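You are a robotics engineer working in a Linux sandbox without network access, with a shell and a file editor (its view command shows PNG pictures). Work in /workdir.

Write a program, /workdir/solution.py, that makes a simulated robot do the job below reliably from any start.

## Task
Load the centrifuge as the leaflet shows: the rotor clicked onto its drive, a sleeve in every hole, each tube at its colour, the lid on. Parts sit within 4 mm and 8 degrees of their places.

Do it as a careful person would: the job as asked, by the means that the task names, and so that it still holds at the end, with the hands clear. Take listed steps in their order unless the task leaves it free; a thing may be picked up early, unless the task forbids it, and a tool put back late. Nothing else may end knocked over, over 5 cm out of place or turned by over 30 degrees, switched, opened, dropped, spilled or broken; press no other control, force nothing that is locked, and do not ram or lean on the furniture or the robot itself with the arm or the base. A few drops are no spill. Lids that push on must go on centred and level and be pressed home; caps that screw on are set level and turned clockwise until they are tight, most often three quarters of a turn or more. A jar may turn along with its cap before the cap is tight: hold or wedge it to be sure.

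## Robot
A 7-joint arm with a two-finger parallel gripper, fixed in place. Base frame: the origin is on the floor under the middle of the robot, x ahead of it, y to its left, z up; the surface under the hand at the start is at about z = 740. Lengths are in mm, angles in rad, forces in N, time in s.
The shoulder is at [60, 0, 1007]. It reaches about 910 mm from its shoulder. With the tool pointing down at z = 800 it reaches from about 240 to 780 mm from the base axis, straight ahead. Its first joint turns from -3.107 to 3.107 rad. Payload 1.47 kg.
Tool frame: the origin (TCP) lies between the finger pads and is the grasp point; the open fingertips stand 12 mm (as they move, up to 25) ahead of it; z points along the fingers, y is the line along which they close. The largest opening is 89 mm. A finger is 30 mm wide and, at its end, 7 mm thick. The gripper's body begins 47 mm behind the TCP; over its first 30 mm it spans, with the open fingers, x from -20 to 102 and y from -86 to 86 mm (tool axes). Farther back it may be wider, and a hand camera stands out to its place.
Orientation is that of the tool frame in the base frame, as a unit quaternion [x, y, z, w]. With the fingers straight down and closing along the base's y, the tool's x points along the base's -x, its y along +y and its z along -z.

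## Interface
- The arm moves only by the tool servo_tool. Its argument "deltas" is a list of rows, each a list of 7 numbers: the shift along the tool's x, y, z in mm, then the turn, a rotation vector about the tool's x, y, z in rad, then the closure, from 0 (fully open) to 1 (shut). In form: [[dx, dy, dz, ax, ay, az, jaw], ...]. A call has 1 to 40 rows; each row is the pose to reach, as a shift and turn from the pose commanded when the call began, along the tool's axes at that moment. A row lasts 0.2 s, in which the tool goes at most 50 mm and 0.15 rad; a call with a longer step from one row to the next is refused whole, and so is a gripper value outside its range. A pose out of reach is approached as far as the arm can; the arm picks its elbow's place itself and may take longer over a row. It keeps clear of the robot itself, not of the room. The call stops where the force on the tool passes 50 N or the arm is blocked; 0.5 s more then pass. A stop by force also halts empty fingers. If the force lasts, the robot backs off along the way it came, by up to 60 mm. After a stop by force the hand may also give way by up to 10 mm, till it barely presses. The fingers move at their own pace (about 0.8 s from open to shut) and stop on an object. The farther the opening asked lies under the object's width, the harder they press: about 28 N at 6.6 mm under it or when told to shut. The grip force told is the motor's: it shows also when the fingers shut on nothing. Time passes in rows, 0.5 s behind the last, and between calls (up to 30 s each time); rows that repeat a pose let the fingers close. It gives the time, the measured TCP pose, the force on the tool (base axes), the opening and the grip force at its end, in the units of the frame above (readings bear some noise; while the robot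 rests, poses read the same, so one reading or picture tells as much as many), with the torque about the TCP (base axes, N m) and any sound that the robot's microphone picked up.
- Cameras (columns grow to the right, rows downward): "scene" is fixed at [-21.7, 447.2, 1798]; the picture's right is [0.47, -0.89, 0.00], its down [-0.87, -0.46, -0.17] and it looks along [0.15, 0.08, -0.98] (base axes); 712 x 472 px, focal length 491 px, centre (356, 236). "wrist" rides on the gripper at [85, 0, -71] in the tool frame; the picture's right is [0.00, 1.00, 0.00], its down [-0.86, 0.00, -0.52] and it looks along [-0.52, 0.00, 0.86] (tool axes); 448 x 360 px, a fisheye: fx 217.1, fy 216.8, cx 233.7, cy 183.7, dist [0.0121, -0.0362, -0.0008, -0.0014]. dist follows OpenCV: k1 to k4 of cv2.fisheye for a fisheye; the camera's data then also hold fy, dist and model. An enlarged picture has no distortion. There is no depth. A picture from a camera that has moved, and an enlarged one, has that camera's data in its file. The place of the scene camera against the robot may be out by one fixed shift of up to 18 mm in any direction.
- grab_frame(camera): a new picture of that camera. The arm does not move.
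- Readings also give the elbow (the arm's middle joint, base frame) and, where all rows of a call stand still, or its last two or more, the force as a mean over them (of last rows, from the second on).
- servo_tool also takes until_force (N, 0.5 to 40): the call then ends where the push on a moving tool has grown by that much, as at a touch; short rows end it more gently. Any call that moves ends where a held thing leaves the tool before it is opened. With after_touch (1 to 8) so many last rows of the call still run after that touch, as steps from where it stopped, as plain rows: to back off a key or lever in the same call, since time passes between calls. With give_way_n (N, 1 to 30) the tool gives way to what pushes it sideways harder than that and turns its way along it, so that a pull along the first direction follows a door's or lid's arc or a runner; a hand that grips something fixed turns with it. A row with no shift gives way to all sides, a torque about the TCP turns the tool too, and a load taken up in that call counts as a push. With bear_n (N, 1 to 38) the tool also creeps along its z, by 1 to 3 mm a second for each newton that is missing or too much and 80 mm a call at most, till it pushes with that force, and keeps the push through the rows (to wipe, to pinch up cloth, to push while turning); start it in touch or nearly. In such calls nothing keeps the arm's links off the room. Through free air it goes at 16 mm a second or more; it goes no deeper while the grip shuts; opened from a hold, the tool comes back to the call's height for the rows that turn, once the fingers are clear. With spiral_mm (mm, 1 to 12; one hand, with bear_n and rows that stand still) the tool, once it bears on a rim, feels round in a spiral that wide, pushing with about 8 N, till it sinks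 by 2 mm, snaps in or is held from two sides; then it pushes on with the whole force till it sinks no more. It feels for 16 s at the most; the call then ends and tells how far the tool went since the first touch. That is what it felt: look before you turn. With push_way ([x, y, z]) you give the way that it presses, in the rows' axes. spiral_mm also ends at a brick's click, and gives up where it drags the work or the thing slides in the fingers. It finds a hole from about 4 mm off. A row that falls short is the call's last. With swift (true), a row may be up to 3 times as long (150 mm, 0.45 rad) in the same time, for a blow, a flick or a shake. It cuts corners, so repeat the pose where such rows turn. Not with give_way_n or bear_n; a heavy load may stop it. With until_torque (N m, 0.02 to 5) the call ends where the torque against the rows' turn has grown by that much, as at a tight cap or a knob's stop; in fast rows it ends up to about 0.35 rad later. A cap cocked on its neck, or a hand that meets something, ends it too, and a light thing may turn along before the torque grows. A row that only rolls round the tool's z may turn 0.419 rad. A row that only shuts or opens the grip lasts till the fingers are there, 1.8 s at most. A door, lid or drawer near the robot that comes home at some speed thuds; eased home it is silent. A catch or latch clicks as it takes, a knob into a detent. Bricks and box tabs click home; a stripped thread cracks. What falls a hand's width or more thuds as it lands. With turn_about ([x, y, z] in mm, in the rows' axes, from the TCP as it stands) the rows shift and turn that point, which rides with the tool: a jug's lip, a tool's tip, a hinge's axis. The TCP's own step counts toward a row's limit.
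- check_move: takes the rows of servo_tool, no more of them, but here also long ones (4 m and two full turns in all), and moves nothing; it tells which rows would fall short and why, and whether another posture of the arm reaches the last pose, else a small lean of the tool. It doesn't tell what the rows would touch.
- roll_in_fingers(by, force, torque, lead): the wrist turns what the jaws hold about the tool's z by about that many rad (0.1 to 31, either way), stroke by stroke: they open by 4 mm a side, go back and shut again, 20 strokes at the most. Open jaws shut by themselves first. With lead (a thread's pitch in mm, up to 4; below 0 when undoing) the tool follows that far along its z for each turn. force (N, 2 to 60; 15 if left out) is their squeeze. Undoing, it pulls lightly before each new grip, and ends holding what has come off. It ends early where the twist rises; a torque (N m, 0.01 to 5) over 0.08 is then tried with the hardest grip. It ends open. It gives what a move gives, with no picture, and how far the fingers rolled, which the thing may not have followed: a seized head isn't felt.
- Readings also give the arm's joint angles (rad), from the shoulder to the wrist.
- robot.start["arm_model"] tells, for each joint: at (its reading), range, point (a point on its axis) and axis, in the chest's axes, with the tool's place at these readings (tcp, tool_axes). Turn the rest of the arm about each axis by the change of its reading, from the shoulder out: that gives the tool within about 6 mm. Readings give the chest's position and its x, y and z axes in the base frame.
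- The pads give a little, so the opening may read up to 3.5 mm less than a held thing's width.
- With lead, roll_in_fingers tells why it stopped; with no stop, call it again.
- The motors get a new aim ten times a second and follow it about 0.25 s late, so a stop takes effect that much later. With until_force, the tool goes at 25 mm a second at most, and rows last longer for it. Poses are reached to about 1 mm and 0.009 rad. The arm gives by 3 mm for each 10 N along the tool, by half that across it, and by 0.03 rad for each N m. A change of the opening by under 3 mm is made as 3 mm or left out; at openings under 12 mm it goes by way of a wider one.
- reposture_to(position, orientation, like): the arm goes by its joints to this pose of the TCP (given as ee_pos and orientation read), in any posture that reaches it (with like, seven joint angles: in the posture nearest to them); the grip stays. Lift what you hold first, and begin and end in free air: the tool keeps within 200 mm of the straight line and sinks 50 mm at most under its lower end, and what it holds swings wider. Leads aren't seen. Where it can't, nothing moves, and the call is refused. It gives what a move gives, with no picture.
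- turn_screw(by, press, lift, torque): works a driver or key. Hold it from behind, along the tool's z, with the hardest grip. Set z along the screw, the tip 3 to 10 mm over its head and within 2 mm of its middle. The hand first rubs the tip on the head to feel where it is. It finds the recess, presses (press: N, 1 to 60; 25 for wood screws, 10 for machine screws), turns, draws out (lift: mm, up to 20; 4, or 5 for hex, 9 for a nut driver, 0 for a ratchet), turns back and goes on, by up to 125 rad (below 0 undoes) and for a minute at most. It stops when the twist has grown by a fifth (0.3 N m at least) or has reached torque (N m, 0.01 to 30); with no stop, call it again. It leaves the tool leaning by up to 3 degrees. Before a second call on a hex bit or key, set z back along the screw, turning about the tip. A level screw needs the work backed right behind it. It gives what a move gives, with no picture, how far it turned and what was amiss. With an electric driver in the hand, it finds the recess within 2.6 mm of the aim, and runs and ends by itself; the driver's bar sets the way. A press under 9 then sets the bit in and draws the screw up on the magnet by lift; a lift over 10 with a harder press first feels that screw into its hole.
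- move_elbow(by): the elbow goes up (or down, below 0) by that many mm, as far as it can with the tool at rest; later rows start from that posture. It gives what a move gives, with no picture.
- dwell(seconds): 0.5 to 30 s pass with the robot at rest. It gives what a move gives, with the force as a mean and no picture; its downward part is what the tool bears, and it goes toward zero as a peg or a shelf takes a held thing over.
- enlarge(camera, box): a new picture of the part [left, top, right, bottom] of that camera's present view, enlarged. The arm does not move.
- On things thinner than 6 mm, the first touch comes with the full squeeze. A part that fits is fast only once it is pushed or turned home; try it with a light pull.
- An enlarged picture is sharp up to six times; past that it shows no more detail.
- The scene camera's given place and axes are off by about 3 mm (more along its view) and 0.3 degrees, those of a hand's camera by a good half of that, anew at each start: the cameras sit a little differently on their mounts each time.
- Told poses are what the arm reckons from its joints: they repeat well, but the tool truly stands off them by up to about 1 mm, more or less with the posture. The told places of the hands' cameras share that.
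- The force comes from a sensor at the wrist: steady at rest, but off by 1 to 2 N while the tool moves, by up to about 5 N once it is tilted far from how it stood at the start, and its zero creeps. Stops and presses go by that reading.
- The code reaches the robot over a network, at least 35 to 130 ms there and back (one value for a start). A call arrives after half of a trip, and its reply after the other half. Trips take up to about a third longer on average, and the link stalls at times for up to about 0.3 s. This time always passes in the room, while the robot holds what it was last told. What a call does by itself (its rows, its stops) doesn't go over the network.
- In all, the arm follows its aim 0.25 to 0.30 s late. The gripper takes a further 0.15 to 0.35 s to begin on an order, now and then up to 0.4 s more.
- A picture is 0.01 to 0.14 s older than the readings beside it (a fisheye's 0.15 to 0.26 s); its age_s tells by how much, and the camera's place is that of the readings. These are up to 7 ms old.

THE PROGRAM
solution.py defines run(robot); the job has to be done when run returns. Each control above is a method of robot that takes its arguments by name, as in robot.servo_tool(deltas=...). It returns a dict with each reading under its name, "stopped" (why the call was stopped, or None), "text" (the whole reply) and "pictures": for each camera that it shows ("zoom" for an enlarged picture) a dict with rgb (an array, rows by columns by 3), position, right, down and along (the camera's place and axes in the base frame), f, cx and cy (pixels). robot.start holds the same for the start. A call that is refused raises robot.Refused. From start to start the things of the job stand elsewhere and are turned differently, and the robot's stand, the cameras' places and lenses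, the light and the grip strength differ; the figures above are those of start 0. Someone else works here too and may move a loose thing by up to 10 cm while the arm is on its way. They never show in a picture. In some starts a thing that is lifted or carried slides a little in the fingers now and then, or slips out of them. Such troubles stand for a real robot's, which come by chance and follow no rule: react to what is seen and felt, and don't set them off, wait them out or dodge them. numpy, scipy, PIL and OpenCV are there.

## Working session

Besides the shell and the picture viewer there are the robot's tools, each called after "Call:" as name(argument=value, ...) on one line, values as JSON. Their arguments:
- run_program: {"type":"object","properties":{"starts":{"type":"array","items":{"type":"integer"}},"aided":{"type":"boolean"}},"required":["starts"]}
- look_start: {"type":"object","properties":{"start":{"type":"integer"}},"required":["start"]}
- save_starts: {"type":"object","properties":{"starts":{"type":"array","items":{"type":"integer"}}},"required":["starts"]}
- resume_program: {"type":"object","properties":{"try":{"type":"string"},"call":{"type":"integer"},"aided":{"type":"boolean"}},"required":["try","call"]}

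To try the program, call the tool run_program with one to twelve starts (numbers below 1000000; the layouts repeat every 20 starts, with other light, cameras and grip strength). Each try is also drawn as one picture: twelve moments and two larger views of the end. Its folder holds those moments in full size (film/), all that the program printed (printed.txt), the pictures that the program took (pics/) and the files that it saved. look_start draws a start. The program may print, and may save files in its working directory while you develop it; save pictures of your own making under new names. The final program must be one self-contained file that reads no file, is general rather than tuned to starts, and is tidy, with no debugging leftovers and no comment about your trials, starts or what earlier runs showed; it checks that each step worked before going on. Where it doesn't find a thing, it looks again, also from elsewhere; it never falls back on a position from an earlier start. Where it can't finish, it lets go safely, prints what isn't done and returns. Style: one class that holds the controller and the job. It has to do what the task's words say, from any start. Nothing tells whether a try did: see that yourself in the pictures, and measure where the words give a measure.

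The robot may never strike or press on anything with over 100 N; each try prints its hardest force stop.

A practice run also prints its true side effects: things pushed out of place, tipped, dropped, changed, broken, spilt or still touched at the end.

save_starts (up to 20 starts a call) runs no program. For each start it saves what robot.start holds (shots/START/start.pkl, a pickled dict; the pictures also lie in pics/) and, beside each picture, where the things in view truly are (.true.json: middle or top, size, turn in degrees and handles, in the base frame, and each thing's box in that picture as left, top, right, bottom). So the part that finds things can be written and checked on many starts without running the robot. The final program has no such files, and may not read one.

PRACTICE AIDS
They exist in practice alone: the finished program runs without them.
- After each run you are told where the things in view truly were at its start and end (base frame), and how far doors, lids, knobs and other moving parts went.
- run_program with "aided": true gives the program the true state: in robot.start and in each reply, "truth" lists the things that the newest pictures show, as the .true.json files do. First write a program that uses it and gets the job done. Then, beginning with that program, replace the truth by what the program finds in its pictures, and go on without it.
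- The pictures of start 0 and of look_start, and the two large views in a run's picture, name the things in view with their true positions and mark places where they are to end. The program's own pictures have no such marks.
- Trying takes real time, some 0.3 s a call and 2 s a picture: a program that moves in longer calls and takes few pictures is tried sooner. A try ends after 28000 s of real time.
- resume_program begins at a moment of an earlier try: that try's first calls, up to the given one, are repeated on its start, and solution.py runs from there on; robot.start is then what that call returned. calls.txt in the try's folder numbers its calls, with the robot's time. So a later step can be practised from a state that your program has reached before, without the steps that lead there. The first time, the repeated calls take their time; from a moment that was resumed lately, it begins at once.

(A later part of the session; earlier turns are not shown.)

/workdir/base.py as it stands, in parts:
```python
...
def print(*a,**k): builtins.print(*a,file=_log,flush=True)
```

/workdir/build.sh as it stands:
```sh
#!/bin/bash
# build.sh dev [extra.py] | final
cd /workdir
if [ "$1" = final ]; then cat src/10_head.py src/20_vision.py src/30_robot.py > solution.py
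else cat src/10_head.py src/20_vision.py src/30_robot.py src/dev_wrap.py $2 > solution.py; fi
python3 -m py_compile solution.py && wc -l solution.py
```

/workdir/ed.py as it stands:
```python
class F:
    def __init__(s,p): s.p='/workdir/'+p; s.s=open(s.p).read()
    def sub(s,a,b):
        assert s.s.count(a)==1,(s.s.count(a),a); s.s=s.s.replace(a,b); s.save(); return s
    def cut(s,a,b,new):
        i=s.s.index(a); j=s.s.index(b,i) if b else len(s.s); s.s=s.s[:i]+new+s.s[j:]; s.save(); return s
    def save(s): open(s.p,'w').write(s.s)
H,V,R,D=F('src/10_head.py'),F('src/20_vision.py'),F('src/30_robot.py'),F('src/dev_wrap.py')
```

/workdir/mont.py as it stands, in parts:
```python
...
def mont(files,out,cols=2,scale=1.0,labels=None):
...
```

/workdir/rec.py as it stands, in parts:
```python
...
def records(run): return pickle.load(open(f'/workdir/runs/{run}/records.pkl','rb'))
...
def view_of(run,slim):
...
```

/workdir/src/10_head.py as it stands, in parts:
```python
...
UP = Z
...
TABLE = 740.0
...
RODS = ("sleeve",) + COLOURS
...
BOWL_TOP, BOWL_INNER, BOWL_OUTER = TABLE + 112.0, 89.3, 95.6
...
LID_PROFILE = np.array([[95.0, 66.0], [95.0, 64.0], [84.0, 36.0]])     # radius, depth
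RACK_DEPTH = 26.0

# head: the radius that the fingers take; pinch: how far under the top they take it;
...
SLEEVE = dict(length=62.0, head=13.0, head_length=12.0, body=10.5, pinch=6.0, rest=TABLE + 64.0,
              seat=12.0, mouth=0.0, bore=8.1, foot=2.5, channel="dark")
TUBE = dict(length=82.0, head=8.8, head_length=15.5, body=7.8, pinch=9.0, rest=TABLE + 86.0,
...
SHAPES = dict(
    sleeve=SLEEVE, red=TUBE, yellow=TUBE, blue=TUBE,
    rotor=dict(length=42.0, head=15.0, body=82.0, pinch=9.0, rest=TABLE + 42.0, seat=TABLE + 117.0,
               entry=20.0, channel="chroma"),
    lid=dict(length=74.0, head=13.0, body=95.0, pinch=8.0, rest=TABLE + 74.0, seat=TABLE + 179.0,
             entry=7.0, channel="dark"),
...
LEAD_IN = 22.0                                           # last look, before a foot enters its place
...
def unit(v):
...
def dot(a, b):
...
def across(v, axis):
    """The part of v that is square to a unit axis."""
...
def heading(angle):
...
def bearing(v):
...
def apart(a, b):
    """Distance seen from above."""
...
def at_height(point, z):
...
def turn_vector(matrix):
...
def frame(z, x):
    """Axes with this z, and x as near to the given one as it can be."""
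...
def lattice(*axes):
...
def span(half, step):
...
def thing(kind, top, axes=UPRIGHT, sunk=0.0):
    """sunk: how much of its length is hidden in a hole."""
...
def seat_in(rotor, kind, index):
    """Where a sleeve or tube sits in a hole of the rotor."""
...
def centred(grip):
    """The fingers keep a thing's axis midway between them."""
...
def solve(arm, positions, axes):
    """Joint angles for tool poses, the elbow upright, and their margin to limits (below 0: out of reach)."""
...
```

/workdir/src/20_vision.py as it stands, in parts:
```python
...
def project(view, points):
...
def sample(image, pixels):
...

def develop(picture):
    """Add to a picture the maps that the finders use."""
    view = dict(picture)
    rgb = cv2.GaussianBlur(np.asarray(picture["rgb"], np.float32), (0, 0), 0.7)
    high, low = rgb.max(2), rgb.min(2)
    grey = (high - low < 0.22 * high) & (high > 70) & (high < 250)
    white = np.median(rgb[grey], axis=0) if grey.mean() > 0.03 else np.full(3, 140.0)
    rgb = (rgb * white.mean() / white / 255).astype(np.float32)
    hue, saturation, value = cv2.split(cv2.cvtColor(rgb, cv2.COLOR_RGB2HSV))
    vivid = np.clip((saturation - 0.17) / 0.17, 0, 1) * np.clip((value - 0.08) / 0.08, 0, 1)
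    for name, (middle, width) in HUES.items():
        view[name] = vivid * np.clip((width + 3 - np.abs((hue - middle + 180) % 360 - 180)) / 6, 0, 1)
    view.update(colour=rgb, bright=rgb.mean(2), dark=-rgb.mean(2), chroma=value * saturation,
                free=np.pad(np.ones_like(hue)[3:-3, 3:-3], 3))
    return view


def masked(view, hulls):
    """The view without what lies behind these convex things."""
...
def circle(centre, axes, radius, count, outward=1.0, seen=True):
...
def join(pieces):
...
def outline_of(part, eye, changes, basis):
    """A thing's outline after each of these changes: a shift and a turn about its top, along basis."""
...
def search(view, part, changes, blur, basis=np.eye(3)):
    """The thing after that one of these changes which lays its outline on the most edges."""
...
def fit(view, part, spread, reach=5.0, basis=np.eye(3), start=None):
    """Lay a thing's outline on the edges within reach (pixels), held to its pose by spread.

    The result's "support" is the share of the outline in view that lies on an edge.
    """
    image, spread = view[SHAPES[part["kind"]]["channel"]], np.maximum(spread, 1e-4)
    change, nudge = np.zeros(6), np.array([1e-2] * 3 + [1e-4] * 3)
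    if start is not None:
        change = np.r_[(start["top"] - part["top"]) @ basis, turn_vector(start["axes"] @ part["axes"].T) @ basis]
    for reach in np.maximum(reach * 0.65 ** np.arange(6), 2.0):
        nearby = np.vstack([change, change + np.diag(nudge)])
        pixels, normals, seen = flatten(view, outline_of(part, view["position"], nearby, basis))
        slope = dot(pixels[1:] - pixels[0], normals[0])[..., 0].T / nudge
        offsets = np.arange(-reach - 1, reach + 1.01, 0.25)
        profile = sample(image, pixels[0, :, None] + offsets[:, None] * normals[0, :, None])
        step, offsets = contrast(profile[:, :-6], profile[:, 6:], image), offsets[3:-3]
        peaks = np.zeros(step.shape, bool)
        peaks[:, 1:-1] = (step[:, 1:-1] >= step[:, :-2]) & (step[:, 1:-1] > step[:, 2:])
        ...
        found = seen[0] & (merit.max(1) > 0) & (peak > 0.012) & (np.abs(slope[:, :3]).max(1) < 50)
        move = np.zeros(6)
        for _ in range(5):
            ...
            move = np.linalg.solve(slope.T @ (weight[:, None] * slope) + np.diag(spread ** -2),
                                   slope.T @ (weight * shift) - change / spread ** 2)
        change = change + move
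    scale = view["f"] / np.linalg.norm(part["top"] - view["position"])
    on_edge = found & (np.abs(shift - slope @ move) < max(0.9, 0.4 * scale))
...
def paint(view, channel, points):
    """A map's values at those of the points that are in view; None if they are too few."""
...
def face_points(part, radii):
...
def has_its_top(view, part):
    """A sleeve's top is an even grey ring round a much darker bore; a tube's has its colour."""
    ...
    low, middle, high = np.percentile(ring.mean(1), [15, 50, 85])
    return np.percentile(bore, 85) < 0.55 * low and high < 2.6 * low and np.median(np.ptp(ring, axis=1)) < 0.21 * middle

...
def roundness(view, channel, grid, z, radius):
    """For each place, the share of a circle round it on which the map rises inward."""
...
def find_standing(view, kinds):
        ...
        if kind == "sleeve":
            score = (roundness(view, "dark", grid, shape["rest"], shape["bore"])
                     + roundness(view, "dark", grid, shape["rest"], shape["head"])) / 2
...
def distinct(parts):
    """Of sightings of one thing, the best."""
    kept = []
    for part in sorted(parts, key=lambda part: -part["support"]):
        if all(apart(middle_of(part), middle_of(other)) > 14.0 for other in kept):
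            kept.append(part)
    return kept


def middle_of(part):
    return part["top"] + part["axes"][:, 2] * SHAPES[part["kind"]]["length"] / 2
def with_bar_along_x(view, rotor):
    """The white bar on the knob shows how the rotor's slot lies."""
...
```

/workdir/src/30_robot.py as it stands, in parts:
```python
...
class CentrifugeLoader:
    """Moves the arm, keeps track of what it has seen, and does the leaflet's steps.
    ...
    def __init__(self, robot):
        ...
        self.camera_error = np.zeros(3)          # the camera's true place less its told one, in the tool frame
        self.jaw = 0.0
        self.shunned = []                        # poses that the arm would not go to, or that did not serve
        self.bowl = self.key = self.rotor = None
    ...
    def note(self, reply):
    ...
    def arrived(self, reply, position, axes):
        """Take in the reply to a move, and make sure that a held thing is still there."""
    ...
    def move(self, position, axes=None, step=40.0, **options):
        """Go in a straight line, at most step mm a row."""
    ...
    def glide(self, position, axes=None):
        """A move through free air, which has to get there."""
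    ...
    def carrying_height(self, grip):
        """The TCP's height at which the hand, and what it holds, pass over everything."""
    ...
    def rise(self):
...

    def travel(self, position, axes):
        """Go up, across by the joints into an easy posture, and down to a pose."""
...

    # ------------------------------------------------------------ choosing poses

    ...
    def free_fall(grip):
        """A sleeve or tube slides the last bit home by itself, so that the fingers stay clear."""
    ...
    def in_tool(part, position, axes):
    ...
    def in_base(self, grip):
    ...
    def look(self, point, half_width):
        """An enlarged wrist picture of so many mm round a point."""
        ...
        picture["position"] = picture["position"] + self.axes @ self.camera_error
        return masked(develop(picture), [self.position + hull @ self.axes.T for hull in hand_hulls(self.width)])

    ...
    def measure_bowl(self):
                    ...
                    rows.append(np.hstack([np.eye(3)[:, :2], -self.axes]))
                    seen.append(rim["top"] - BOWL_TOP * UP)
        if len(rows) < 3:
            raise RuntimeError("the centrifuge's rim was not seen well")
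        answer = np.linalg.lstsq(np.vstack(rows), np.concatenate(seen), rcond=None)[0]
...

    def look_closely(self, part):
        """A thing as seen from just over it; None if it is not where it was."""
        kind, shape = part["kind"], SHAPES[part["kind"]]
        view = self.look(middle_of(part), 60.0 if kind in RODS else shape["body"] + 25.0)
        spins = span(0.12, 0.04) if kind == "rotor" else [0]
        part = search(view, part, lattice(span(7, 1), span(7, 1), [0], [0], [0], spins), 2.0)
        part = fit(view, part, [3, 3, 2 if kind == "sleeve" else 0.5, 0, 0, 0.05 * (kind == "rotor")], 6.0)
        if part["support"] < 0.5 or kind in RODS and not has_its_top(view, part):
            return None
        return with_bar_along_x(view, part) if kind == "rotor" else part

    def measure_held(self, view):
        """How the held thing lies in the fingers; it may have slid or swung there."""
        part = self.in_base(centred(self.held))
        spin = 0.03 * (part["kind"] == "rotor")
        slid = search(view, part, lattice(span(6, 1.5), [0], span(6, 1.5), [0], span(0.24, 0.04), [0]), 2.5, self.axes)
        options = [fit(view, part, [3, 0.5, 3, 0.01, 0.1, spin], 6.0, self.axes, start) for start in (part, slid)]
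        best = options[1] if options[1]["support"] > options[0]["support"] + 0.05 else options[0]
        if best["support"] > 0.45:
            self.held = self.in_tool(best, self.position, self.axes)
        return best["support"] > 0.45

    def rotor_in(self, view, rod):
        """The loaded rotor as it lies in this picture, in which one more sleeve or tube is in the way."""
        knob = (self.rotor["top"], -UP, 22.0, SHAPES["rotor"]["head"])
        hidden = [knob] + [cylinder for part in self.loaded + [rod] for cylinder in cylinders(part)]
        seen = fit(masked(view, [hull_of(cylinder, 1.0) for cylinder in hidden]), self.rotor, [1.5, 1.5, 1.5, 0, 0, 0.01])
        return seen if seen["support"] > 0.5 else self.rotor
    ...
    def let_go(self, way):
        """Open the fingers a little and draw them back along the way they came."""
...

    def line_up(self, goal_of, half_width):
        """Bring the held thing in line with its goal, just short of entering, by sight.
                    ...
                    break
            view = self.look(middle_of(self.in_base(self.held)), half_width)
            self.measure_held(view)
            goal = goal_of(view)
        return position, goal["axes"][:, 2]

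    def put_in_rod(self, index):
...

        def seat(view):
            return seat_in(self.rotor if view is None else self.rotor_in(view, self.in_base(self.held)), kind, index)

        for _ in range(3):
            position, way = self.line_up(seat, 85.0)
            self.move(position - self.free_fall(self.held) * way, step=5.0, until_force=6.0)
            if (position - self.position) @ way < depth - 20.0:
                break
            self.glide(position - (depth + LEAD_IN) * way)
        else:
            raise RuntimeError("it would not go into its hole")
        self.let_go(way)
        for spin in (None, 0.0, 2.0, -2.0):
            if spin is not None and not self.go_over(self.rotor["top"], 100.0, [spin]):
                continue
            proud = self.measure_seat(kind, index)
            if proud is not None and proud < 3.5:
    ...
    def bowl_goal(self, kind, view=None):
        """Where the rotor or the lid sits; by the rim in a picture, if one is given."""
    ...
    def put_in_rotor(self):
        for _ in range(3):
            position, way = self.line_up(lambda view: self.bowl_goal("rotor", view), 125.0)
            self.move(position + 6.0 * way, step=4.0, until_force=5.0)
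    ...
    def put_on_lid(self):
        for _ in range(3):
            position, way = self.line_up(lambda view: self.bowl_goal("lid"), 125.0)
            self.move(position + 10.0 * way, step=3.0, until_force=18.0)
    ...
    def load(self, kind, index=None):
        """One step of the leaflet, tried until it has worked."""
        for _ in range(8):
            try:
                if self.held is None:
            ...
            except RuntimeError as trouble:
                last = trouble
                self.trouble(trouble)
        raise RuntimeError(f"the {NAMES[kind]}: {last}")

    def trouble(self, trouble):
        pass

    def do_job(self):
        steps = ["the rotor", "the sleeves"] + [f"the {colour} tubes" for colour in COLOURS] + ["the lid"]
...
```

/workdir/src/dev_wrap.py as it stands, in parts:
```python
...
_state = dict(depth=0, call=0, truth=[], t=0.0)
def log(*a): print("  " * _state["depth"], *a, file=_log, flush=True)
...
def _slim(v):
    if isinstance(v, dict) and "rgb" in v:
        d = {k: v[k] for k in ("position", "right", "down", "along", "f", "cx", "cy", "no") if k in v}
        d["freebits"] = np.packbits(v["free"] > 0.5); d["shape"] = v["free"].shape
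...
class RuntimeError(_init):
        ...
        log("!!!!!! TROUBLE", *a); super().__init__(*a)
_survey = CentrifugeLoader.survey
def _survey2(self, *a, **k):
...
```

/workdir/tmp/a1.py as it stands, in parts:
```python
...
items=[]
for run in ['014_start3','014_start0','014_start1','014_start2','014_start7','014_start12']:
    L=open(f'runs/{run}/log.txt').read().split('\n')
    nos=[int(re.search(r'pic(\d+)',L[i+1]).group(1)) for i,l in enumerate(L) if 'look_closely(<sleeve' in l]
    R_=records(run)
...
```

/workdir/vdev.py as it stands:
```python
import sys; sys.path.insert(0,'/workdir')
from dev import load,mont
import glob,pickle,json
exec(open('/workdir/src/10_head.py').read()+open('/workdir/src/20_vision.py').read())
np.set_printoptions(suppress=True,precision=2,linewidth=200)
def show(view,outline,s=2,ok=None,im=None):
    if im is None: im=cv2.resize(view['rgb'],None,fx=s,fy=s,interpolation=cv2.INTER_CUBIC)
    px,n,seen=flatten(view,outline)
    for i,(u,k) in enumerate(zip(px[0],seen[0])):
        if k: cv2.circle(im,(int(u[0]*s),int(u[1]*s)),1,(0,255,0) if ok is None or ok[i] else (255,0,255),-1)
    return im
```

```bash
cd /workdir && python3 rec.py 014_start0 81 109 118 165
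```

```text
(no output)
```

View /workdir/tmp/m0.png

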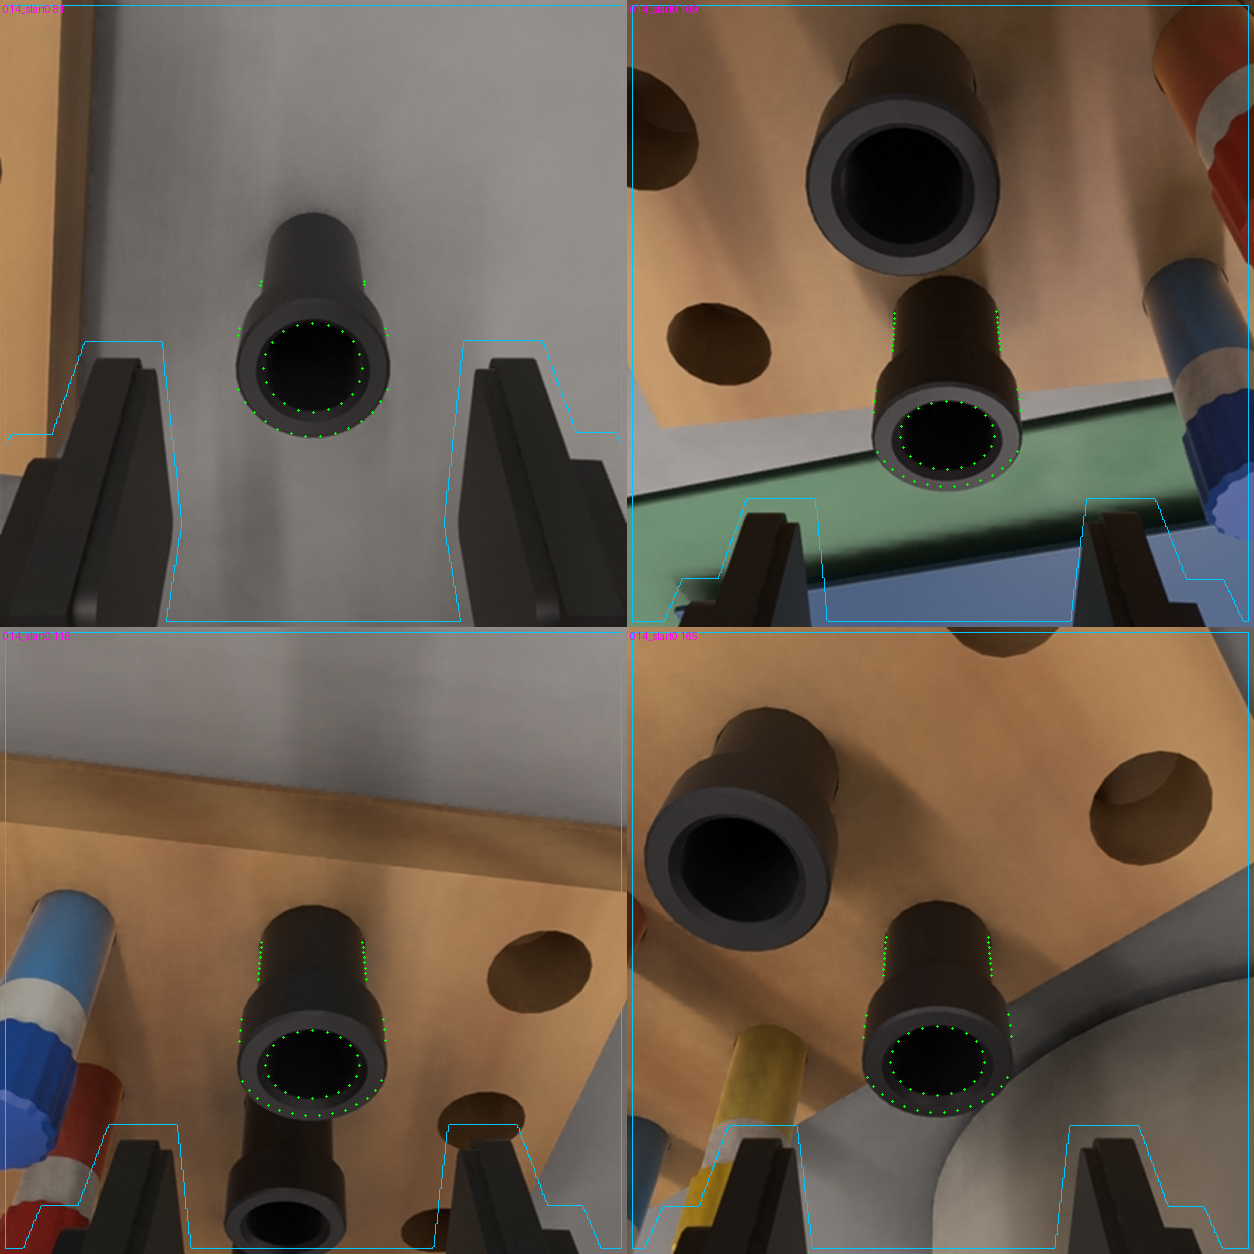

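```bash
cd /workdir && cat > tmp/a2.py <<'EOF'
exec(open('/workdir/rec.py').read().split("if __name__")[0])
items=pickle.load(open('tmp/hov.pkl','rb'))
ims=[];lab=[]
for run,no in [items[i] for i in (0,1,7,8,14,20,26,33)]:
    r=[r for r in records(run) if r[0]=='fit' and r[1][0].get('no')==no][0]
    v=view_of(run,r[1][0]); p=r[3]
    u=unit(across(v['position']-p['top'],Z)); w=np.cross(Z,u)
    g=lattice(np.linspace(16,-16,321),np.linspace(-16,16,321))
    P=p['top']+g[:,:1]*u-g[:,1:]*w
    im=sample(v['colour'],project(v,P).reshape(321,321,2))
    im=(np.clip(im/np.percentile(im[60:260,60:260],97),0,1)**0.6*255).astype(np.uint8).copy()
    for rr in (8.1,9.3,13):
        for a in np.linspace(0,2*np.pi,24,endpoint=False): cv2.circle(im,(int(160+rr*10*np.cos(a)),int(160+rr*10*np.sin(a))),1,(0,255,0),-1)
    ims.append(im); lab.append(f'{run} {no}')
mont(ims,'tmp/m0.png',4,1.0,lab)
EOF
python3 tmp/a2.py
```

```text
(no output)
```

View /workdir/tmp/m0.png

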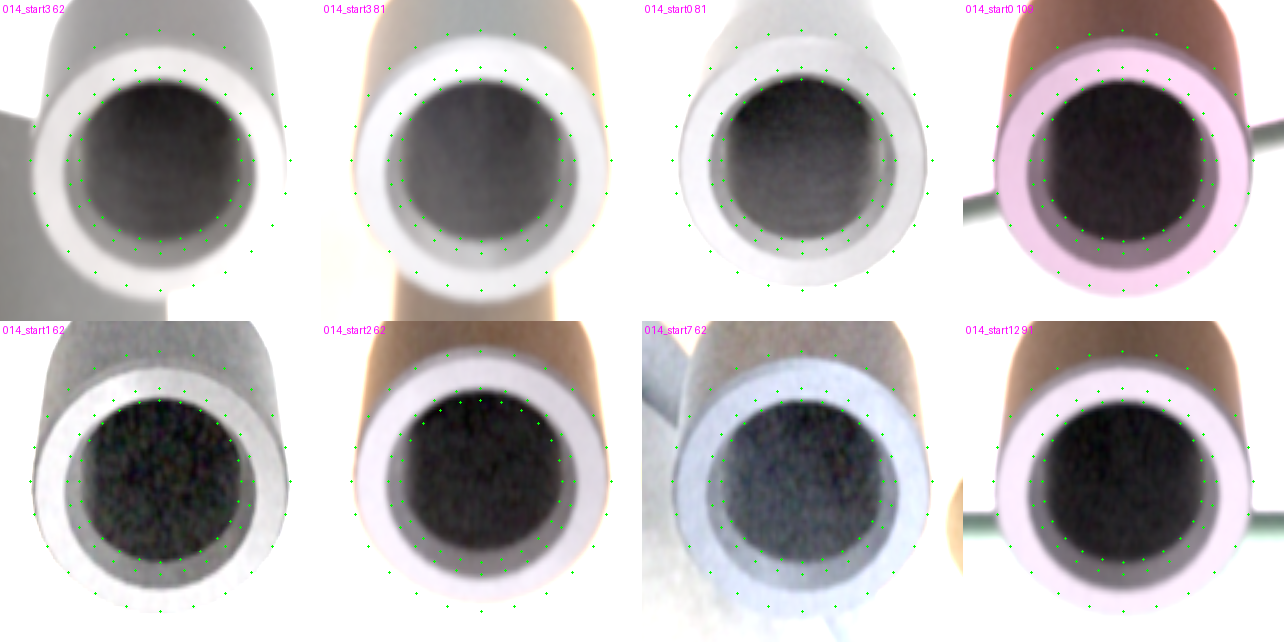

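```bash
cd /workdir && cat > tmp/e.py <<'EOF'
from ed import *
H.sub('seat=12.0, mouth=0.0, bore=8.1, foot=2.5','seat=12.0, mouth=0.0, bore=9.5, foot=2.5')
V.cut('def develop(picture):','    hue, saturation, value','''def white_of(picture):
    """The camera's colour cast, from a picture that is mostly grey."""
    rgb = cv2.GaussianBlur(np.asarray(picture["rgb"], np.float32), (0, 0), 2.0)
    high, low = rgb.max(2), rgb.min(2)
    grey = (high - low < 0.3 * high) & (high > 50) & (high < 245)
    return np.median(rgb[grey] / rgb[grey].mean(1, keepdims=True), axis=0) if grey.any() else np.ones(3)


def develop(picture, white):
    """Add to a picture the maps that the finders use."""
    view = dict(picture)
    rgb = cv2.GaussianBlur((picture["rgb"] / white / 255).astype(np.float32), (0, 0), 0.7)
''')
V.sub('''    The result's "support" is the share of the outline in view that lies on an edge.
    """
    image, spread = view[SHAPES[part["kind"]]["channel"]], np.maximum(spread, 1e-4)
''','''    Glare makes all edges swell or shrink alike, so that is fitted too. The result's "support"
    is the share of the outline in view that lies on an edge.
    """
    image, spread = view[SHAPES[part["kind"]]["channel"]], np.maximum(np.r_[spread, SWELL], 1e-4)
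''')
V.sub('''        slope = dot(pixels[1:] - pixels[0], normals[0])[..., 0].T / nudge
''','''        slope = np.column_stack([dot(pixels[1:] - pixels[0], normals[0])[..., 0].T / nudge, np.ones(seen.shape[1])])
''')
V.sub('move = np.zeros(6)','move = np.zeros(7)')
V.sub('''- change / spread ** 2)
        change = change + move
''','''- np.r_[change, 0] / spread ** 2)
        change = change + move[:6]
''')
H.sub('RACK_DEPTH = 26.0\n','RACK_DEPTH, RACK_FLOOR = 26.0, 4.0\nSWELL = 0.5                                              # pixels by which edges may be off their place\n')
V.sub('roundness(view, "dark", grid, shape["rest"], shape["bore"])','roundness(view, "dark", grid, shape["rest"], shape["bore"] - 1.0)')
EOF
python3 tmp/e.py && cat > rec.py <<'EOF'
exec(open('/workdir/vdev.py').read())
import os,re
def records(run): return pickle.load(open(f'/workdir/runs/{run}/records.pkl','rb'))
_c={}; _w={}
def picfile(run,no):
    if run not in _c:
        calls=[l.split() for l in open(f'/workdir/runs/{run}/calls.txt') if l[0].isdigit()]
        nos=[int(c[0].rstrip(':')) for c in calls if 'enlarge' in c]
        files=sorted(glob.glob(f'/workdir/runs/{run}/pics/*_zoom.png'),key=lambda f:int(os.path.basename(f).split('_')[0]))
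        _c[run]=dict(zip(nos[-len(files):],files))
    return _c[run][no]
def white_run(run):
    if run not in _w:
        rs=[r for r in records(run) if r[0]=='fit' and r[1][1]['kind']=='bowl']
        _w[run]=white_of(load(picfile(run,rs[0][1][0]['no']))) if rs else np.ones(3)
    return _w[run]
def view_of(run,slim):
    p=load(picfile(run,slim['no'])); p.update({k:slim[k] for k in ('position','right','down','along','f','cx','cy','no')})
    v=develop(p,slim['white'] if 'white' in slim else white_run(run)); v['free']=np.unpackbits(slim['freebits'])[:np.prod(slim['shape'])].reshape(slim['shape']).astype(np.float32)
    return v
def drawn(view,parts,s=1.5,mask=True):
    im=cv2.resize(view['rgb'],None,fx=s,fy=s,interpolation=cv2.INTER_CUBIC)
    if mask:
        cs,_=cv2.findContours(cv2.resize(view['free'],None,fx=s,fy=s).astype(np.uint8),cv2.RETR_LIST,cv2.CHAIN_APPROX_SIMPLE); cv2.drawContours(im,cs,-1,(0,200,255),1)
    for p in parts:
        if p is not None: show(view,outline_of(p,view['position'],np.zeros((1,6)),np.eye(3)),s,im=im)
    return im
def shots(items,out='tmp/m0.png',cols=3,s=1.0):
    ims=[];lab=[]
    for run,no in items:
        rs=[r for r in records(run) if isinstance(r[1][0],dict) and r[1][0].get('no')==no]
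        if not rs: ims.append(cv2.resize(load(picfile(run,no))['rgb'],None,fx=s,fy=s)); lab.append(f'{run} {no}'); continue
        v=view_of(run,rs[0][1][0]); parts=[]
        for r in rs:
            if isinstance(r[3],dict): parts.append(r[3])
            elif isinstance(r[3],list): parts+=r[3]
        ims.append(drawn(v,parts,s)); lab.append(f'{run} {no}')
    mont(ims,out,cols,1.0,lab)
def after(run,key):
    L=open(f'/workdir/runs/{run}/log.txt').read().split('\n')
    return [int(re.search(r'pic(\d+)',l+L[i+1]).group(1)) for i,l in enumerate(L) if key in l and re.search(r'pic(\d+)',l+L[i+1])]
def nearest_truth(truth,p):
    name={'sleeve':'tube sleeve','rotor':'centrifuge rotor','lid':'centrifuge lid'}.get(p['kind'],p['kind']+' sample tube')
    tr=[t for t in truth if t['name']==name]
    if not tr: return None
    t=min(tr,key=lambda t:apart(np.array(t['centre']),middle_of(p)))
    return np.array([*t['centre'][:2],t['foot_top_z'][1]])
if __name__=='__main__' and len(sys.argv)>1:
    it=[]
    for a in sys.argv[1:]:
        if 'start' in a: run=a
        else: it.append((run,int(a)))
    shots(it,cols=3 if len(it)>4 else 2,s=1.0 if len(it)>4 else 1.4)
EOF
cat > tmp/a3.py <<'EOF'
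exec(open('/workdir/rec.py').read().split("if __name__")[0])
for run in ['014_start3','014_start0','014_start1','014_start2','014_start7','014_start12']:
    print(run,'white',white_run(run))
    R_=records(run)
    for no in after(run,'look_closely(<sleeve'):
        r=[r for r in R_ if r[0]=='fit' and r[1][0].get('no')==no][0]
        v=view_of(run,r[1][0]); p=r[1][1]; m=nearest_truth(r[4],p)
        out=[]
        for z,sunk in ((802,0),(806,26)):
            q=thing('sleeve',at_height(p['top'],z),sunk=sunk)
            q=search(v,q,lattice(span(7,1),span(7,1),[0],[0],[0],[0]),2.0)
            q=fit(v,q,[3,3,0,0,0,0],5.0); out.append(q)
        q=out[int(m[2]>804)]
        f=fit(v,q,[3,3,5,0,0,0],4.0)
        ring=paint(v,'colour',face_points(q,(10.3,11.5))); bore=paint(v,'bright',face_points(q,(2,5)))
        low,mid,high=np.percentile(ring.mean(1),[15,50,85])
        print(f" {no} z{m[2]:.0f} table {out[0]['support']:.2f} rack {out[1]['support']:.2f} err",(q['top']-m)[:2],'free z %.1f'%(f['top']-m)[2],'bore %.2f even %.2f sat %.2f'%(np.percentile(bore,85)/low,high/low,np.median(np.ptp(ring,axis=1))/mid))
EOF
python3 tmp/a3.py
```

```text
014_start3 white [1.03 0.98 0.99]
 62 z802 table 0.89 rack 0.66 err [0.32 0.38] free z -0.6 bore 0.14 even 1.21 sat 0.03
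 81 z806 table 0.41 rack 0.82 err [0.26 0.79] free z -0.8 bore 0.21 even 1.09 sat 0.02
 101 z806 table 0.61 rack 0.86 err [0.39 1.05] free z -0.9 bore 0.20 even 1.09 sat 0.02
 121 z802 table 0.99 rack 0.63 err [1.65 1.03] free z -0.7 bore 0.22 even 1.18 sat 0.03
 148 z802 table 0.92 rack 0.75 err [ 1.61 -0.14] free z -0.8 bore 0.10 even 1.07 sat 0.02
 240 z806 table 0.65 rack 0.88 err [0.46 0.8 ] free z -0.9 bore 0.25 even 1.13 sat 0.04
014_start0 white [1.03 1.   0.97]
 62 z802 table 0.86 rack 0.66 err [-1.54 -0.09] free z -1.0 bore 0.08 even 1.18 sat 0.02
 81 z802 table 1.00 rack 0.98 err [-1.07  0.32] free z -1.7 bore 0.22 even 1.20 sat 0.03
 109 z806 table 0.72 rack 0.98 err [-1.07  0.04] free z -0.4 bore 0.06 even 1.15 sat 0.02
 118 z806 table 0.62 rack 0.84 err [-0.99  0.75] free z -0.5 bore 0.17 even 1.14 sat 0.03
 137 z802 table 0.97 rack 0.62 err [-1.84  0.37] free z -1.5 bore 0.16 even 1.25 sat 0.03
 156 z806 table 0.70 rack 0.96 err [-1.   0.5] free z -0.3 bore 0.07 even 1.14 sat 0.02
 165 z806 table 0.64 rack 0.86 err [-1.44  1.23] free z -0.6 bore 0.20 even 1.14 sat 0.03
 184 z806 table 0.69 rack 1.00 err [-1.71  0.26] free z -0.5 bore 0.06 even 1.19 sat 0.02
014_start1 white [0.98 1.   1.02]
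 62 z802 table 1.00 rack 0.89 err [0.35 0.77] free z -1.5 bore 0.09 even 1.37 sat 0.02
 82 z806 table 0.66 rack 0.91 err [-0.23  0.64] free z -0.6 bore 0.20 even 1.14 sat 0.03
 101 z802 table 0.93 rack 0.77 err [0.39 0.43] free z -1.8 bore 0.21 even 1.19 sat 0.03
 121 z802 table 1.00 rack 0.84 err [0.31 0.55] free z -1.6 bore 0.16 even 1.27 sat 0.03
 141 z806 table 0.73 rack 0.98 err [-0.42  0.93] free z -0.7 bore 0.09 even 1.39 sat 0.03
 179 z806 table 0.69 rack 0.98 err [-0.17  0.3 ] free z -0.4 bore 0.05 even 1.06 sat 0.02
014_start2 white [1.03 0.98 0.99]
 62 z806 table 0.70 rack 0.96 err [-0.09  0.11] free z -0.6 bore 0.06 even 1.25 sat 0.02
 82 z802 table 0.88 rack 0.57 err [-1.64  1.15] free z -1.1 bore 0.17 even 1.09 sat 0.02
 101 z802 table 0.97 rack 0.64 err [-0.24  1.32] free z -1.3 bore 0.15 even 1.15 sat 0.03
 120 z806 table 0.64 rack 0.91 err [-1.39  0.27] free z -1.1 bore 0.12 even 1.07 sat 0.02
 139 z802 table 1.00 rack 0.77 err [-0.58  0.6 ] free z -1.0 bore 0.06 even 1.08 sat 0.03
 174 z802 table 1.00 rack 0.68 err [-0.55  0.69] free z -1.0 bore 0.08 even 1.16 sat 0.02
014_start7 white [0.96 1.   1.04]
 62 z806 table 0.65 rack 0.91 err [-1.45 -0.43] free z -0.5 bore 0.19 even 1.21 sat 0.02
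 71 z802 table 1.00 rack 1.00 err [-1.5  -0.12] free z -0.8 bore 0.20 even 1.12 sat 0.03
 91 z802 table 1.00 rack 1.00 err [-1.25  0.22] free z -1.2 bore 0.20 even 1.03 sat 0.02
 111 z806 table 0.68 rack 0.89 err [-1.08  0.34] free z -0.3 bore 0.22 even 1.10 sat 0.02
 131 z802 table 0.99 rack 0.86 err [ 0.21 -0.48] free z -0.6 bore 0.18 even 1.21 sat 0.02
 150 z806 table 0.70 rack 0.95 err [-0.56 -0.8 ] free z -0.2 bore 0.06 even 1.05 sat 0.03
 169 z806 table 0.76 rack 0.98 err [-0.98 -0.52] free z -0.5 bore 0.08 even 1.27 sat 0.02
014_start12 white [0.96 0.99 1.05]
 91 z806 table 0.65 rack 0.96 err [ 0.55 -0.83] free z -0.6 bore 0.04 even 1.04 sat 0.03
 122 z802 table 0.99 rack 0.66 err [ 1.17 -0.28] free z -0.8 bore 0.15 even 1.27 sat 0.03
 145 z806 table 0.69 rack 0.96 err [ 0.81 -0.95] free z -0.7 bore 0.07 even 1.24 sat 0.02
 173 z802 table 0.97 rack 0.68 err [ 0.23 -0.48] free z -1.0 bore 0.15 even 1.11 sat 0.02
 192 z806 table 0.68 rack 0.91 err [ 0.99 -0.08] free z -0.8 bore 0.20 even 1.14 sat 0.02
 211 z802 table 0.93 rack 0.62 err [1.54 0.46] free z -1.2 bore 0.25 even 1.12 sat 0.03
```

```bash
cd /workdir && cat > tmp/e.py <<'EOF'
from ed import *
R.sub('''        self.jaw = 0.0
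''','''        self.white = np.ones(3)                  # its colour cast
        self.jaw = 0.0
''')
R.sub('masked(develop(picture), ','masked(develop(picture, self.white), ')
R.sub('''                    seen.append(rim["top"] - BOWL_TOP * UP)
''','''                    seen.append(rim["top"] - BOWL_TOP * UP)
                    self.white = white_of(view)
''')
V.sub('    view = dict(picture)\n    rgb = cv2.GaussianBlur((picture["rgb"] / white','    view = dict(picture, white=white)\n    rgb = cv2.GaussianBlur((picture["rgb"] / white')
D.sub('"cx", "cy", "no")','"cx", "cy", "no", "white")')
EOF
python3 tmp/e.py; cat > tmp/exp.py <<'EOF'
def DEV_MAIN(job):
    job.jaw=1.0
    way=unit([11,41,-91.])
    job.move(job.position-3*way)
    for sp in (5,):
        r=job.robot.servo_tool(deltas=[[0,0,0,0,0,0,1.0]]*3,bear_n=4,spiral_mm=sp,push_way=(way@job.axes).tolist())
        print(r['text'][:900])
        job.note(r); job.aim=(job.position,job.axes)
    job.look(job.position+30*way,60)
EOF
./build.sh dev tmp/exp.py
```

```text
1201 solution.py
```

Call:
resume_program(try="runs/014_start3", call=159, aided=true)

```text
start 3: the program ran to its end; ended at 245 s after 5 calls; force stops 0; side effects: ce rotor is still touched; ce sleeve is still touched; picture: runs/015_start3/film.png
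truly, at the start (base frame, mm): tube sleeve middle [273.0, 309.0, 771.0], turned -135.0 degrees; red sample tube middle [498.0, 453.0, 785.0], turned -46.0 degrees; tube sleeve middle [364.0, 280.0, 771.0], turned 82.0 degrees; yellow sample tube middle [431.0, 453.0, 785.0], turned -46.0 degrees; tube sleeve middle [383.0, 204.0, 771.0], turned -33.0 degrees; blue sample tube middle [495.0, 387.0, 785.0], turned -46.0 degrees; tube sleeve middle [396.0, 420.0, 775.0], turned -46.0 degrees; red sample tube middle [463.0, 420.0, 785.0], turned -46.0 degrees; tube sleeve middle [428.0, 387.0, 775.0], turned -46.0 degrees; yellow sample tube middle [529.0, 420.0, 785.0], turned -46.0 degrees; tube sleeve middle [460.0, 354.0, 775.0], turned -46.0 degrees; blue sample tube middle [466.0, 486.0, 785.0], turned -46.0 degrees; centrifuge lid middle [216.0, 767.0, 777.0], turned 130.0 degrees; centrifuge rotor middle [60.0, 613.0, 761.0], turned -49.0 degrees; centrifuge tube rack middle [446.0, 403.0, 755.0], turned -46.0 degrees; tin lid middle [601.0, 191.0, 757.0], turned -45.0 degrees
truly, at the end (base frame, mm): tube sleeve middle [338.0, 504.0, 830.0], turned 119.0 degrees; red sample tube middle [498.0, 453.0, 785.0], turned -46.0 degrees; tube sleeve middle [256.0, 585.0, 830.0], turned 40.0 degrees; yellow sample tube middle [431.0, 453.0, 785.0], turned -46.0 degrees; tube sleeve middle [312.0, 599.0, 835.0], turned -92.0 degrees; blue sample tube middle [495.0, 387.0, 785.0], turned -46.0 degrees; red sample tube middle [463.0, 420.0, 785.0], turned -46.0 degrees; tube sleeve middle [241.0, 529.0, 830.0], turned -153.0 degrees; yellow sample tube middle [529.0, 420.0, 785.0], turned -46.0 degrees; tube sleeve middle [282.0, 489.0, 830.0], turned -89.0 degrees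; blue sample tube middle [466.0, 486.0, 785.0], turned -46.0 degrees; centrifuge lid middle [216.0, 767.0, 777.0], turned 130.0 degrees; centrifuge rotor middle [297.0, 544.0, 836.0], turned -45.0 degrees; bench centrifuge middle [297.0, 544.0, 796.0], turned -45.0 degrees; centrifuge tube rack middle [446.0, 403.0, 755.0], turned -46.0 degrees; leaflet middle [574.0, 770.0, 873.0], turned -46.0 degrees
t: 243.7
ee_pos: [306.9, 581.0, 873.1]
orientation: [0.705, 0.698, 0.119, -0.04]
ft_force: [-0.6, -0.5, 0.4]
mean force: [-0.63, -1.38, 0.74]
wrist_torque: [0.0, -0.04, -0.04]
grip_width: 25.8
gripper_force: 27.9
joint angles: [1.143, 0.471, 0.033, 1.768, -0.052, 0.654, -0.353]
elbow: [133.1, 163.9, 1244.0]
joints allow a turn about the tool's z of: [4.014, -3.142]
the tool went since the first touch: [4.5, 15.8, -40.7]
chest position: [0.1, 0.1, 1006.9]
chest axes: [[1.0, 0.0, 0.0], [0.0, 1.0, 0.0], [0.0, 0.0, 1.0]]
stopped in row 3: it sank and bears again, or is held from two sides; the commanded pose is now the measured one
```

```bash
cd /workdir && grep -nE "#21[0-9]|#22[0-2]|REFUSED" runs/014_start2/log.txt | sed 's/  */ /g' | cut -c1-220 | head -16; cat > tmp/exp.py <<'EOF'
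def DEV_MAIN(job):
    job.jaw=1.0
    q0=np.array(job.robot.start['joint angles']); print('q0',q0*100)
    def tr(name,pos,axes):
        j,m=solve(job.arm,np.array([pos],float),axes[None])
        try:
            r=job.robot.reposture_to(position=list(map(float,pos)),like=j[0].tolist(),orientation=Rotation.from_matrix(axes).as_quat().tolist())
            job.note(r); job.aim=(job.position,job.axes); print(name,'ok',r['t'],np.array(r['joint angles'])*100); return True
        except job.robot.Refused as e: print(name,'refused',j[0]*100); return False
    A=Rotation.from_quat([38,92,0,0]).as_matrix(); T=[333,579,1011]
    p0,a0=job.position,job.axes
    def back():
        assert tr('back',p0,a0)
    if tr('direct',T,A): back()
    if tr('higher',[333,579,1040],A): back()
    if tr('lower',[333,579,985],A): back()
    if tr('same axes',T,a0): back()
    if tr('roll only',p0,A): back()
    mid=np.array([330,350,1011.])
    if tr('mid same axes',mid,a0):
        tr('then goal',T,A)
EOF
./build.sh dev tmp/exp.py
```

```text
347: #210 repos t=315.0 p=[552.9, 524.7, 938.4] F=[1.0, -0.8, 0.3] w=31.4 q[ 70 80 1 105 43 113 186] dq0.01
348: #211 servo t=316.0 p=[554.3, 524.8, 875.4] F=[0.8, -1.0, 0.6] w=31.4 
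353: #214 servo t=318.0 p=[552.6, 523.2, 865.2] F=[0.8, -0.8, 0.9] w=31.4 
354: #215 servo t=319.7 p=[552.6, 522.6, 836.5] F=[1.0, -0.7, 1.0] w=31.4 {'until_force': 5.0} 
355: #216 servo t=321.5 p=[552.7, 522.6, 836.8] F=[0.9, -0.8, 0.9] w=18.1 
356: #217 servo t=322.7 p=[552.1, 522.6, 871.7] F=[0.9, -0.4, 0.0] w=18.1 
357: #218 servo t=324.3 p=[552.9, 522.4, 1011.2] F=[0.8, -0.7, 0.9] w=18.1 
360: reposture_to REFUSED it found no way there; nothing moved {'position': array([ 333., 579., 1011.]), 'like': array([ 113., 64., 0., 102., -0., 148., -122.]), 'orientation': array([38., 92., -0., 0.])}
364: reposture_to REFUSED it found no way there; nothing moved {'position': array([ 333., 578., 1011.]), 'like': array([ 114., 40., 0., 146., -3., 107., -168.]), 'orientation': array([15., 98., 10., 4.])}
368: reposture_to REFUSED it found no way there; nothing moved {'position': array([ 333., 578., 1011.]), 'like': array([ 111., 26., 0., 174., 9., 72., -226.]), 'orientation': array([-9., 97., 20., 8.])}
372: #219 repos t=326.8 p=[333.8, 577.5, 1011.5] F=[1.7, -0.5, 0.7] w=18.1 q[103 21 3 188 70 57 275] dq0.03
373: #220 servo t=327.8 p=[333.4, 577.7, 962.7] F=[1.8, -0.8, 1.1] w=18.1 
507: reposture_to REFUSED it found no way there; nothing moved {'position': array([ 331., 578., 1011.]), 'like': array([113., 63., 0., 104., -0., 148., -18.]), 'orientation': array([79., 61., -0., 0.])}
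1213 solution.py
```

Call:
resume_program(try="runs/014_start2", call=218, aided=true)

```text
start 2: the program ran to its end; ended at 335 s after 9 calls; force stops 0; side effects: ce tube is still touched; picture: runs/016_start2/film.png
truly, at the start (base frame, mm): tube sleeve middle [287.0, 402.0, 771.0], turned -14.0 degrees; red sample tube middle [554.0, 524.0, 785.0], turned -45.0 degrees; tube sleeve middle [399.0, 362.0, 771.0], turned -161.0 degrees; yellow sample tube middle [488.0, 523.0, 785.0], turned -45.0 degrees; tube sleeve middle [404.0, 276.0, 771.0], turned 34.0 degrees; blue sample tube middle [553.0, 457.0, 785.0], turned -45.0 degrees; tube sleeve middle [454.0, 489.0, 775.0], turned -45.0 degrees; red sample tube middle [520.0, 490.0, 785.0], turned -45.0 degrees; tube sleeve middle [486.0, 456.0, 775.0], turned -45.0 degrees; yellow sample tube middle [587.0, 491.0, 785.0], turned -45.0 degrees; tube sleeve middle [460.0, 328.0, 771.0], turned -149.0 degrees; blue sample tube middle [522.0, 556.0, 785.0], turned -45.0 degrees; centrifuge lid middle [269.0, 799.0, 777.0], turned -45.0 degrees; centrifuge rotor middle [106.0, 660.0, 761.0], turned -146.0 degrees; tin lid middle [636.0, 226.0, 757.0], turned -45.0 degrees; centrifuge tube rack middle [503.0, 473.0, 755.0], turned -45.0 degrees
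truly, at the end (base frame, mm): tube sleeve middle [347.0, 636.0, 831.0], turned -72.0 degrees; red sample tube middle [318.0, 594.0, 964.0], turned 168.0 degrees; tube sleeve middle [388.0, 595.0, 830.0], turned 120.0 degrees; yellow sample tube middle [487.0, 522.0, 785.0], turned -45.0 degrees; tube sleeve middle [277.0, 564.0, 831.0], turned -29.0 degrees; blue sample tube middle [552.0, 457.0, 785.0], turned -45.0 degrees; tube sleeve middle [291.0, 621.0, 831.0], turned 151.0 degrees; red sample tube middle [369.0, 543.0, 842.0], turned -30.0 degrees; tube sleeve middle [373.0, 539.0, 830.0], turned -176.0 degrees; yellow sample tube middle [586.0, 491.0, 785.0], turned -45.0 degrees; tube sleeve middle [317.0, 524.0, 830.0], turned 160.0 degrees; blue sample tube middle [521.0, 556.0, 785.0], turned -45.0 degrees; centrifuge lid middle [269.0, 799.0, 777.0], turned -45.0 degrees; centrifuge rotor middle [332.0, 580.0, 836.0], turned 135.0 degrees; bench centrifuge middle [332.0, 580.0, 796.0], turned -45.0 degrees; centrifuge tube rack middle [503.0, 472.0, 755.0], turned -45.0 degrees
q0 [ 68.6  80.3   1.   84.6  40.1 132.1 193.7]
direct refused [ 113.    63.5    0.   102.7    0.   148.  -122.8]
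higher refused [ 113.    66.9    0.    88.7    0.   158.5 -122.8]
lower refused [ 113.    62.2    0.   112.1    0.   139.8 -122.8]
same axes ok 326.3 [ 99.5  33.2   5.4 160.6  36.5  92.2 217.3]
back ok 328.0 [ 68.2  80.1   1.9  85.2  40.  131.9 193.9]
roll only refused [  81.5  120.8    0.     5.4    0.   186.7 -154.4]
mid same axes ok 330.5 [ 70.2 -27.4   4.2 228.8  49.   97.4 180.3]
then goal ok 334.7 [ 111.    63.9    3.3  102.3   -2.1  148.4 -122. ]
```

```bash
cd /workdir && cat > tmp/e.py <<'EOF'
from ed import *
R.cut('    def travel(self, position, axes):','    # ------------------------------------------------------------ choosing poses','''    def swing(self, position, axes):
        """Go by the joints into an easy posture; False where the arm will not."""
        joints, _ = solve(self.arm, position[None], axes[None])
        try:
            reply = self.robot.reposture_to(position=position.tolist(), like=joints[0].tolist(),
                                            orientation=Rotation.from_matrix(axes).as_quat().tolist())
        except self.robot.Refused:
            return False
        self.arrived(reply, position, axes)
        return True

    def travel(self, position, axes):
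        """Go up, across and down to a pose; by way of a place nearer the robot if need be."""
        self.rise()
        high = at_height(position, max(position[2], self.carrying_height(self.held)))
        near = at_height(480.0 * heading(bearing(self.position + position)), high[2])
        if not (self.swing(high, axes) or self.swing(near, self.axes) and self.swing(high, axes)):
            self.shunned.append((position, axes))
            raise RuntimeError("the arm found no way there")
        if np.linalg.norm(self.position - position) > 2.0:
            self.glide(position, axes)

    def feel_in(self, way):
        """From the rim of a hole, feel round for it and push in lightly."""
        self.move(self.aim[0] - 3.0 * way)
        reply = self.robot.servo_tool(deltas=[[0.0] * 6 + [self.jaw]] * 3, bear_n=4.0, spiral_mm=5.0,
                                      push_way=(way @ self.axes).tolist())
        self.arrived(self.note(reply), self.position, self.axes)
        self.move(self.aim[0] - 2.0 * way)

''')
R.cut('    def look_closely(self, part):','    def rotor_in(self','''    def look_closely(self, part):
        """A thing as seen from just over it; None if it is not where it was."""
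        kind, shape = part["kind"], SHAPES[part["kind"]]
        view = self.look(middle_of(part), 60.0 if kind in RODS else shape["body"] + 25.0)
        spins, options = span(0.12, 0.04) if kind == "rotor" else [0], []
        for guess in stands_of(part):
            guess = search(view, guess, lattice(span(7, 1), span(7, 1), [0], [0], [0], spins), 2.0)
            options.append(fit(view, guess, [3, 3, 0.3, 0, 0, 0.05 * (kind == "rotor")], 5.0))
        part = max(options, key=lambda option: option["support"] - 0.1 * (option["sunk"] > 0))
        if part["support"] < 0.55 or kind in RODS and not has_its_top(view, part):
            return None
        return with_bar_along_x(view, part) if kind == "rotor" else part

    def measure_held(self):
        """How the held thing lies in the fingers; it may have slid or swung there."""
        part = self.in_base(centred(self.held))
        kind, basis = part["kind"], frame(part["axes"][:, 2], self.axes[:, 0])
        view = self.look(middle_of(part), 42.0 if kind in RODS else 125.0)
        slid = search(view, part, lattice(span(4, 2), [0], span(12, 1.5), [0], span(0.4, 0.04), [0]), 3.0, basis)
        options = [fit(view, part, [1.0, 0.5, 3, 0.01, 0.1, 0.03 * (kind == "rotor")], 6.0, basis, start)
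                   for start in (part, slid)]
        best = options[1] if options[1]["support"] > options[0]["support"] + 0.05 else options[0]
        if best["support"] > 0.45:
            self.held = self.in_tool(best, self.position, self.axes)
        return view

''')
V.sub('def middle_of(part):','''def stands_of(part):
    """A sleeve stands on the table or in the rack; the other things have one height."""
    if part["kind"] != "sleeve":
        return [dict(part, top=at_height(part["top"], SHAPES[part["kind"]]["rest"]))]
    return [thing("sleeve", at_height(part["top"], TABLE + floor + SLEEVE["length"]), sunk=sunk)
            for floor, sunk in ((0.0, 0.0), (RACK_FLOOR, RACK_DEPTH))]


def middle_of(part):''')
R.sub('def line_up(self, goal_of, half_width):','def line_up(self, goal_of):')
R.sub('''            view = self.look(middle_of(self.in_base(self.held)), half_width)
            self.measure_held(view)
            goal = goal_of(view)
''','''            goal = goal_of(self.measure_held())
''')
R.cut('        def seat(view):','        self.let_go(way)\n        for spin','''        def seat(view):
            if view is None:
                return seat_in(self.rotor, kind, index)
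            return seat_in(self.rotor_in(self.look(self.rotor["top"], 85.0), self.in_base(self.held)), kind, index)

        for _ in range(3):
            position, way = self.line_up(seat)
            self.move(position - self.free_fall(self.held) * way, step=5.0, until_force=6.0)
            if (position - self.position) @ way > depth - 20.0:
                self.feel_in(way)
            if (position - self.position) @ way < depth - 20.0:
                break
            self.glide(position - (depth + LEAD_IN) * way)
        else:
            raise RuntimeError("it would not go into its hole")
''')
R.sub('self.bowl_goal("rotor", view), 125.0)','self.bowl_goal("rotor", view))')
R.sub('self.bowl_goal("lid"), 125.0)','self.bowl_goal("lid"))')
R.sub('''                last = trouble
                self.trouble(trouble)
''','''                last = trouble
''')
R.sub('''    def trouble(self, trouble):
        pass

''','')
R.sub('for _ in range(8):\n            try:','for _ in range(10):\n            try:')
V.sub('''        if all(apart(middle_of(part), middle_of(other)) > 14.0 for other in kept):
            kept.append(part)
    return kept
''','''        if all(apart(middle_of(part), middle_of(other)) > 14.0 for other in kept):
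            kept.append(part)
    wide = [part for part in kept if part["kind"] not in RODS]
    return wide + [part for part in kept if all(apart(part["top"], other["top"]) > 75.0 for other in wide)]
''')
V.sub('''    """Of sightings of one thing, the best."""''','''    """Of sightings of one thing, the best; what seems to stand on the rotor or the lid is a part of it."""''')
V.sub('< 0.21 * middle','< 0.18 * middle')
D.sub('''_survey = CentrifugeLoader.survey''','''_mh = CentrifugeLoader.measure_held
def _mh2(self):
    a = centred(self.held); out = _mh(self); b = self.held
    log("HELD", a["kind"], "shift", (b["top"] - a["top"]) @ frame(a["axes"][:, 2], X), "turn", np.degrees(turn_vector(b["axes"] @ a["axes"].T)), "pitch %.0f" % np.degrees(np.arcsin(a["axes"][0, 2])))
    return out
CentrifugeLoader.measure_held = _mh2
def _truth(): return "; ".join(f"{t['name']} {t['centre']} tilt{t['tilt']} yaw{t['yaw']}" for t in _state["truth"] if any(k in t["name"] for k in ("sleeve", "sample", "rotor", "fuge lid")))
_lid = CentrifugeLoader.put_on_lid
def _lid2(self):
    log("TRUTH before lid", _truth()); return _lid(self)
CentrifugeLoader.put_on_lid = _lid2
_survey = CentrifugeLoader.survey''')
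EOF
python3 tmp/e.py; ./build.sh dev; cat > sumlog.sh <<'EOF'
#!/bin/bash
# sumlog.sh NNN : troubles of a run
cd /workdir; for d in runs/$1_*; do echo "== $d $(grep -m1 LOOSE $d/log.txt | cut -c1-50) $(grep END $d/log.txt) spirals $(grep -c bear_n $d/log.txt) refused $(grep -c REFUSED $d/log.txt)"; grep -nE "TROUBLE|Error|thud" $d/log.txt | sed 's/  */ /g' | cut -c1-170 | head -${2:-8}; done
EOF
```

```text
1229 solution.py
```

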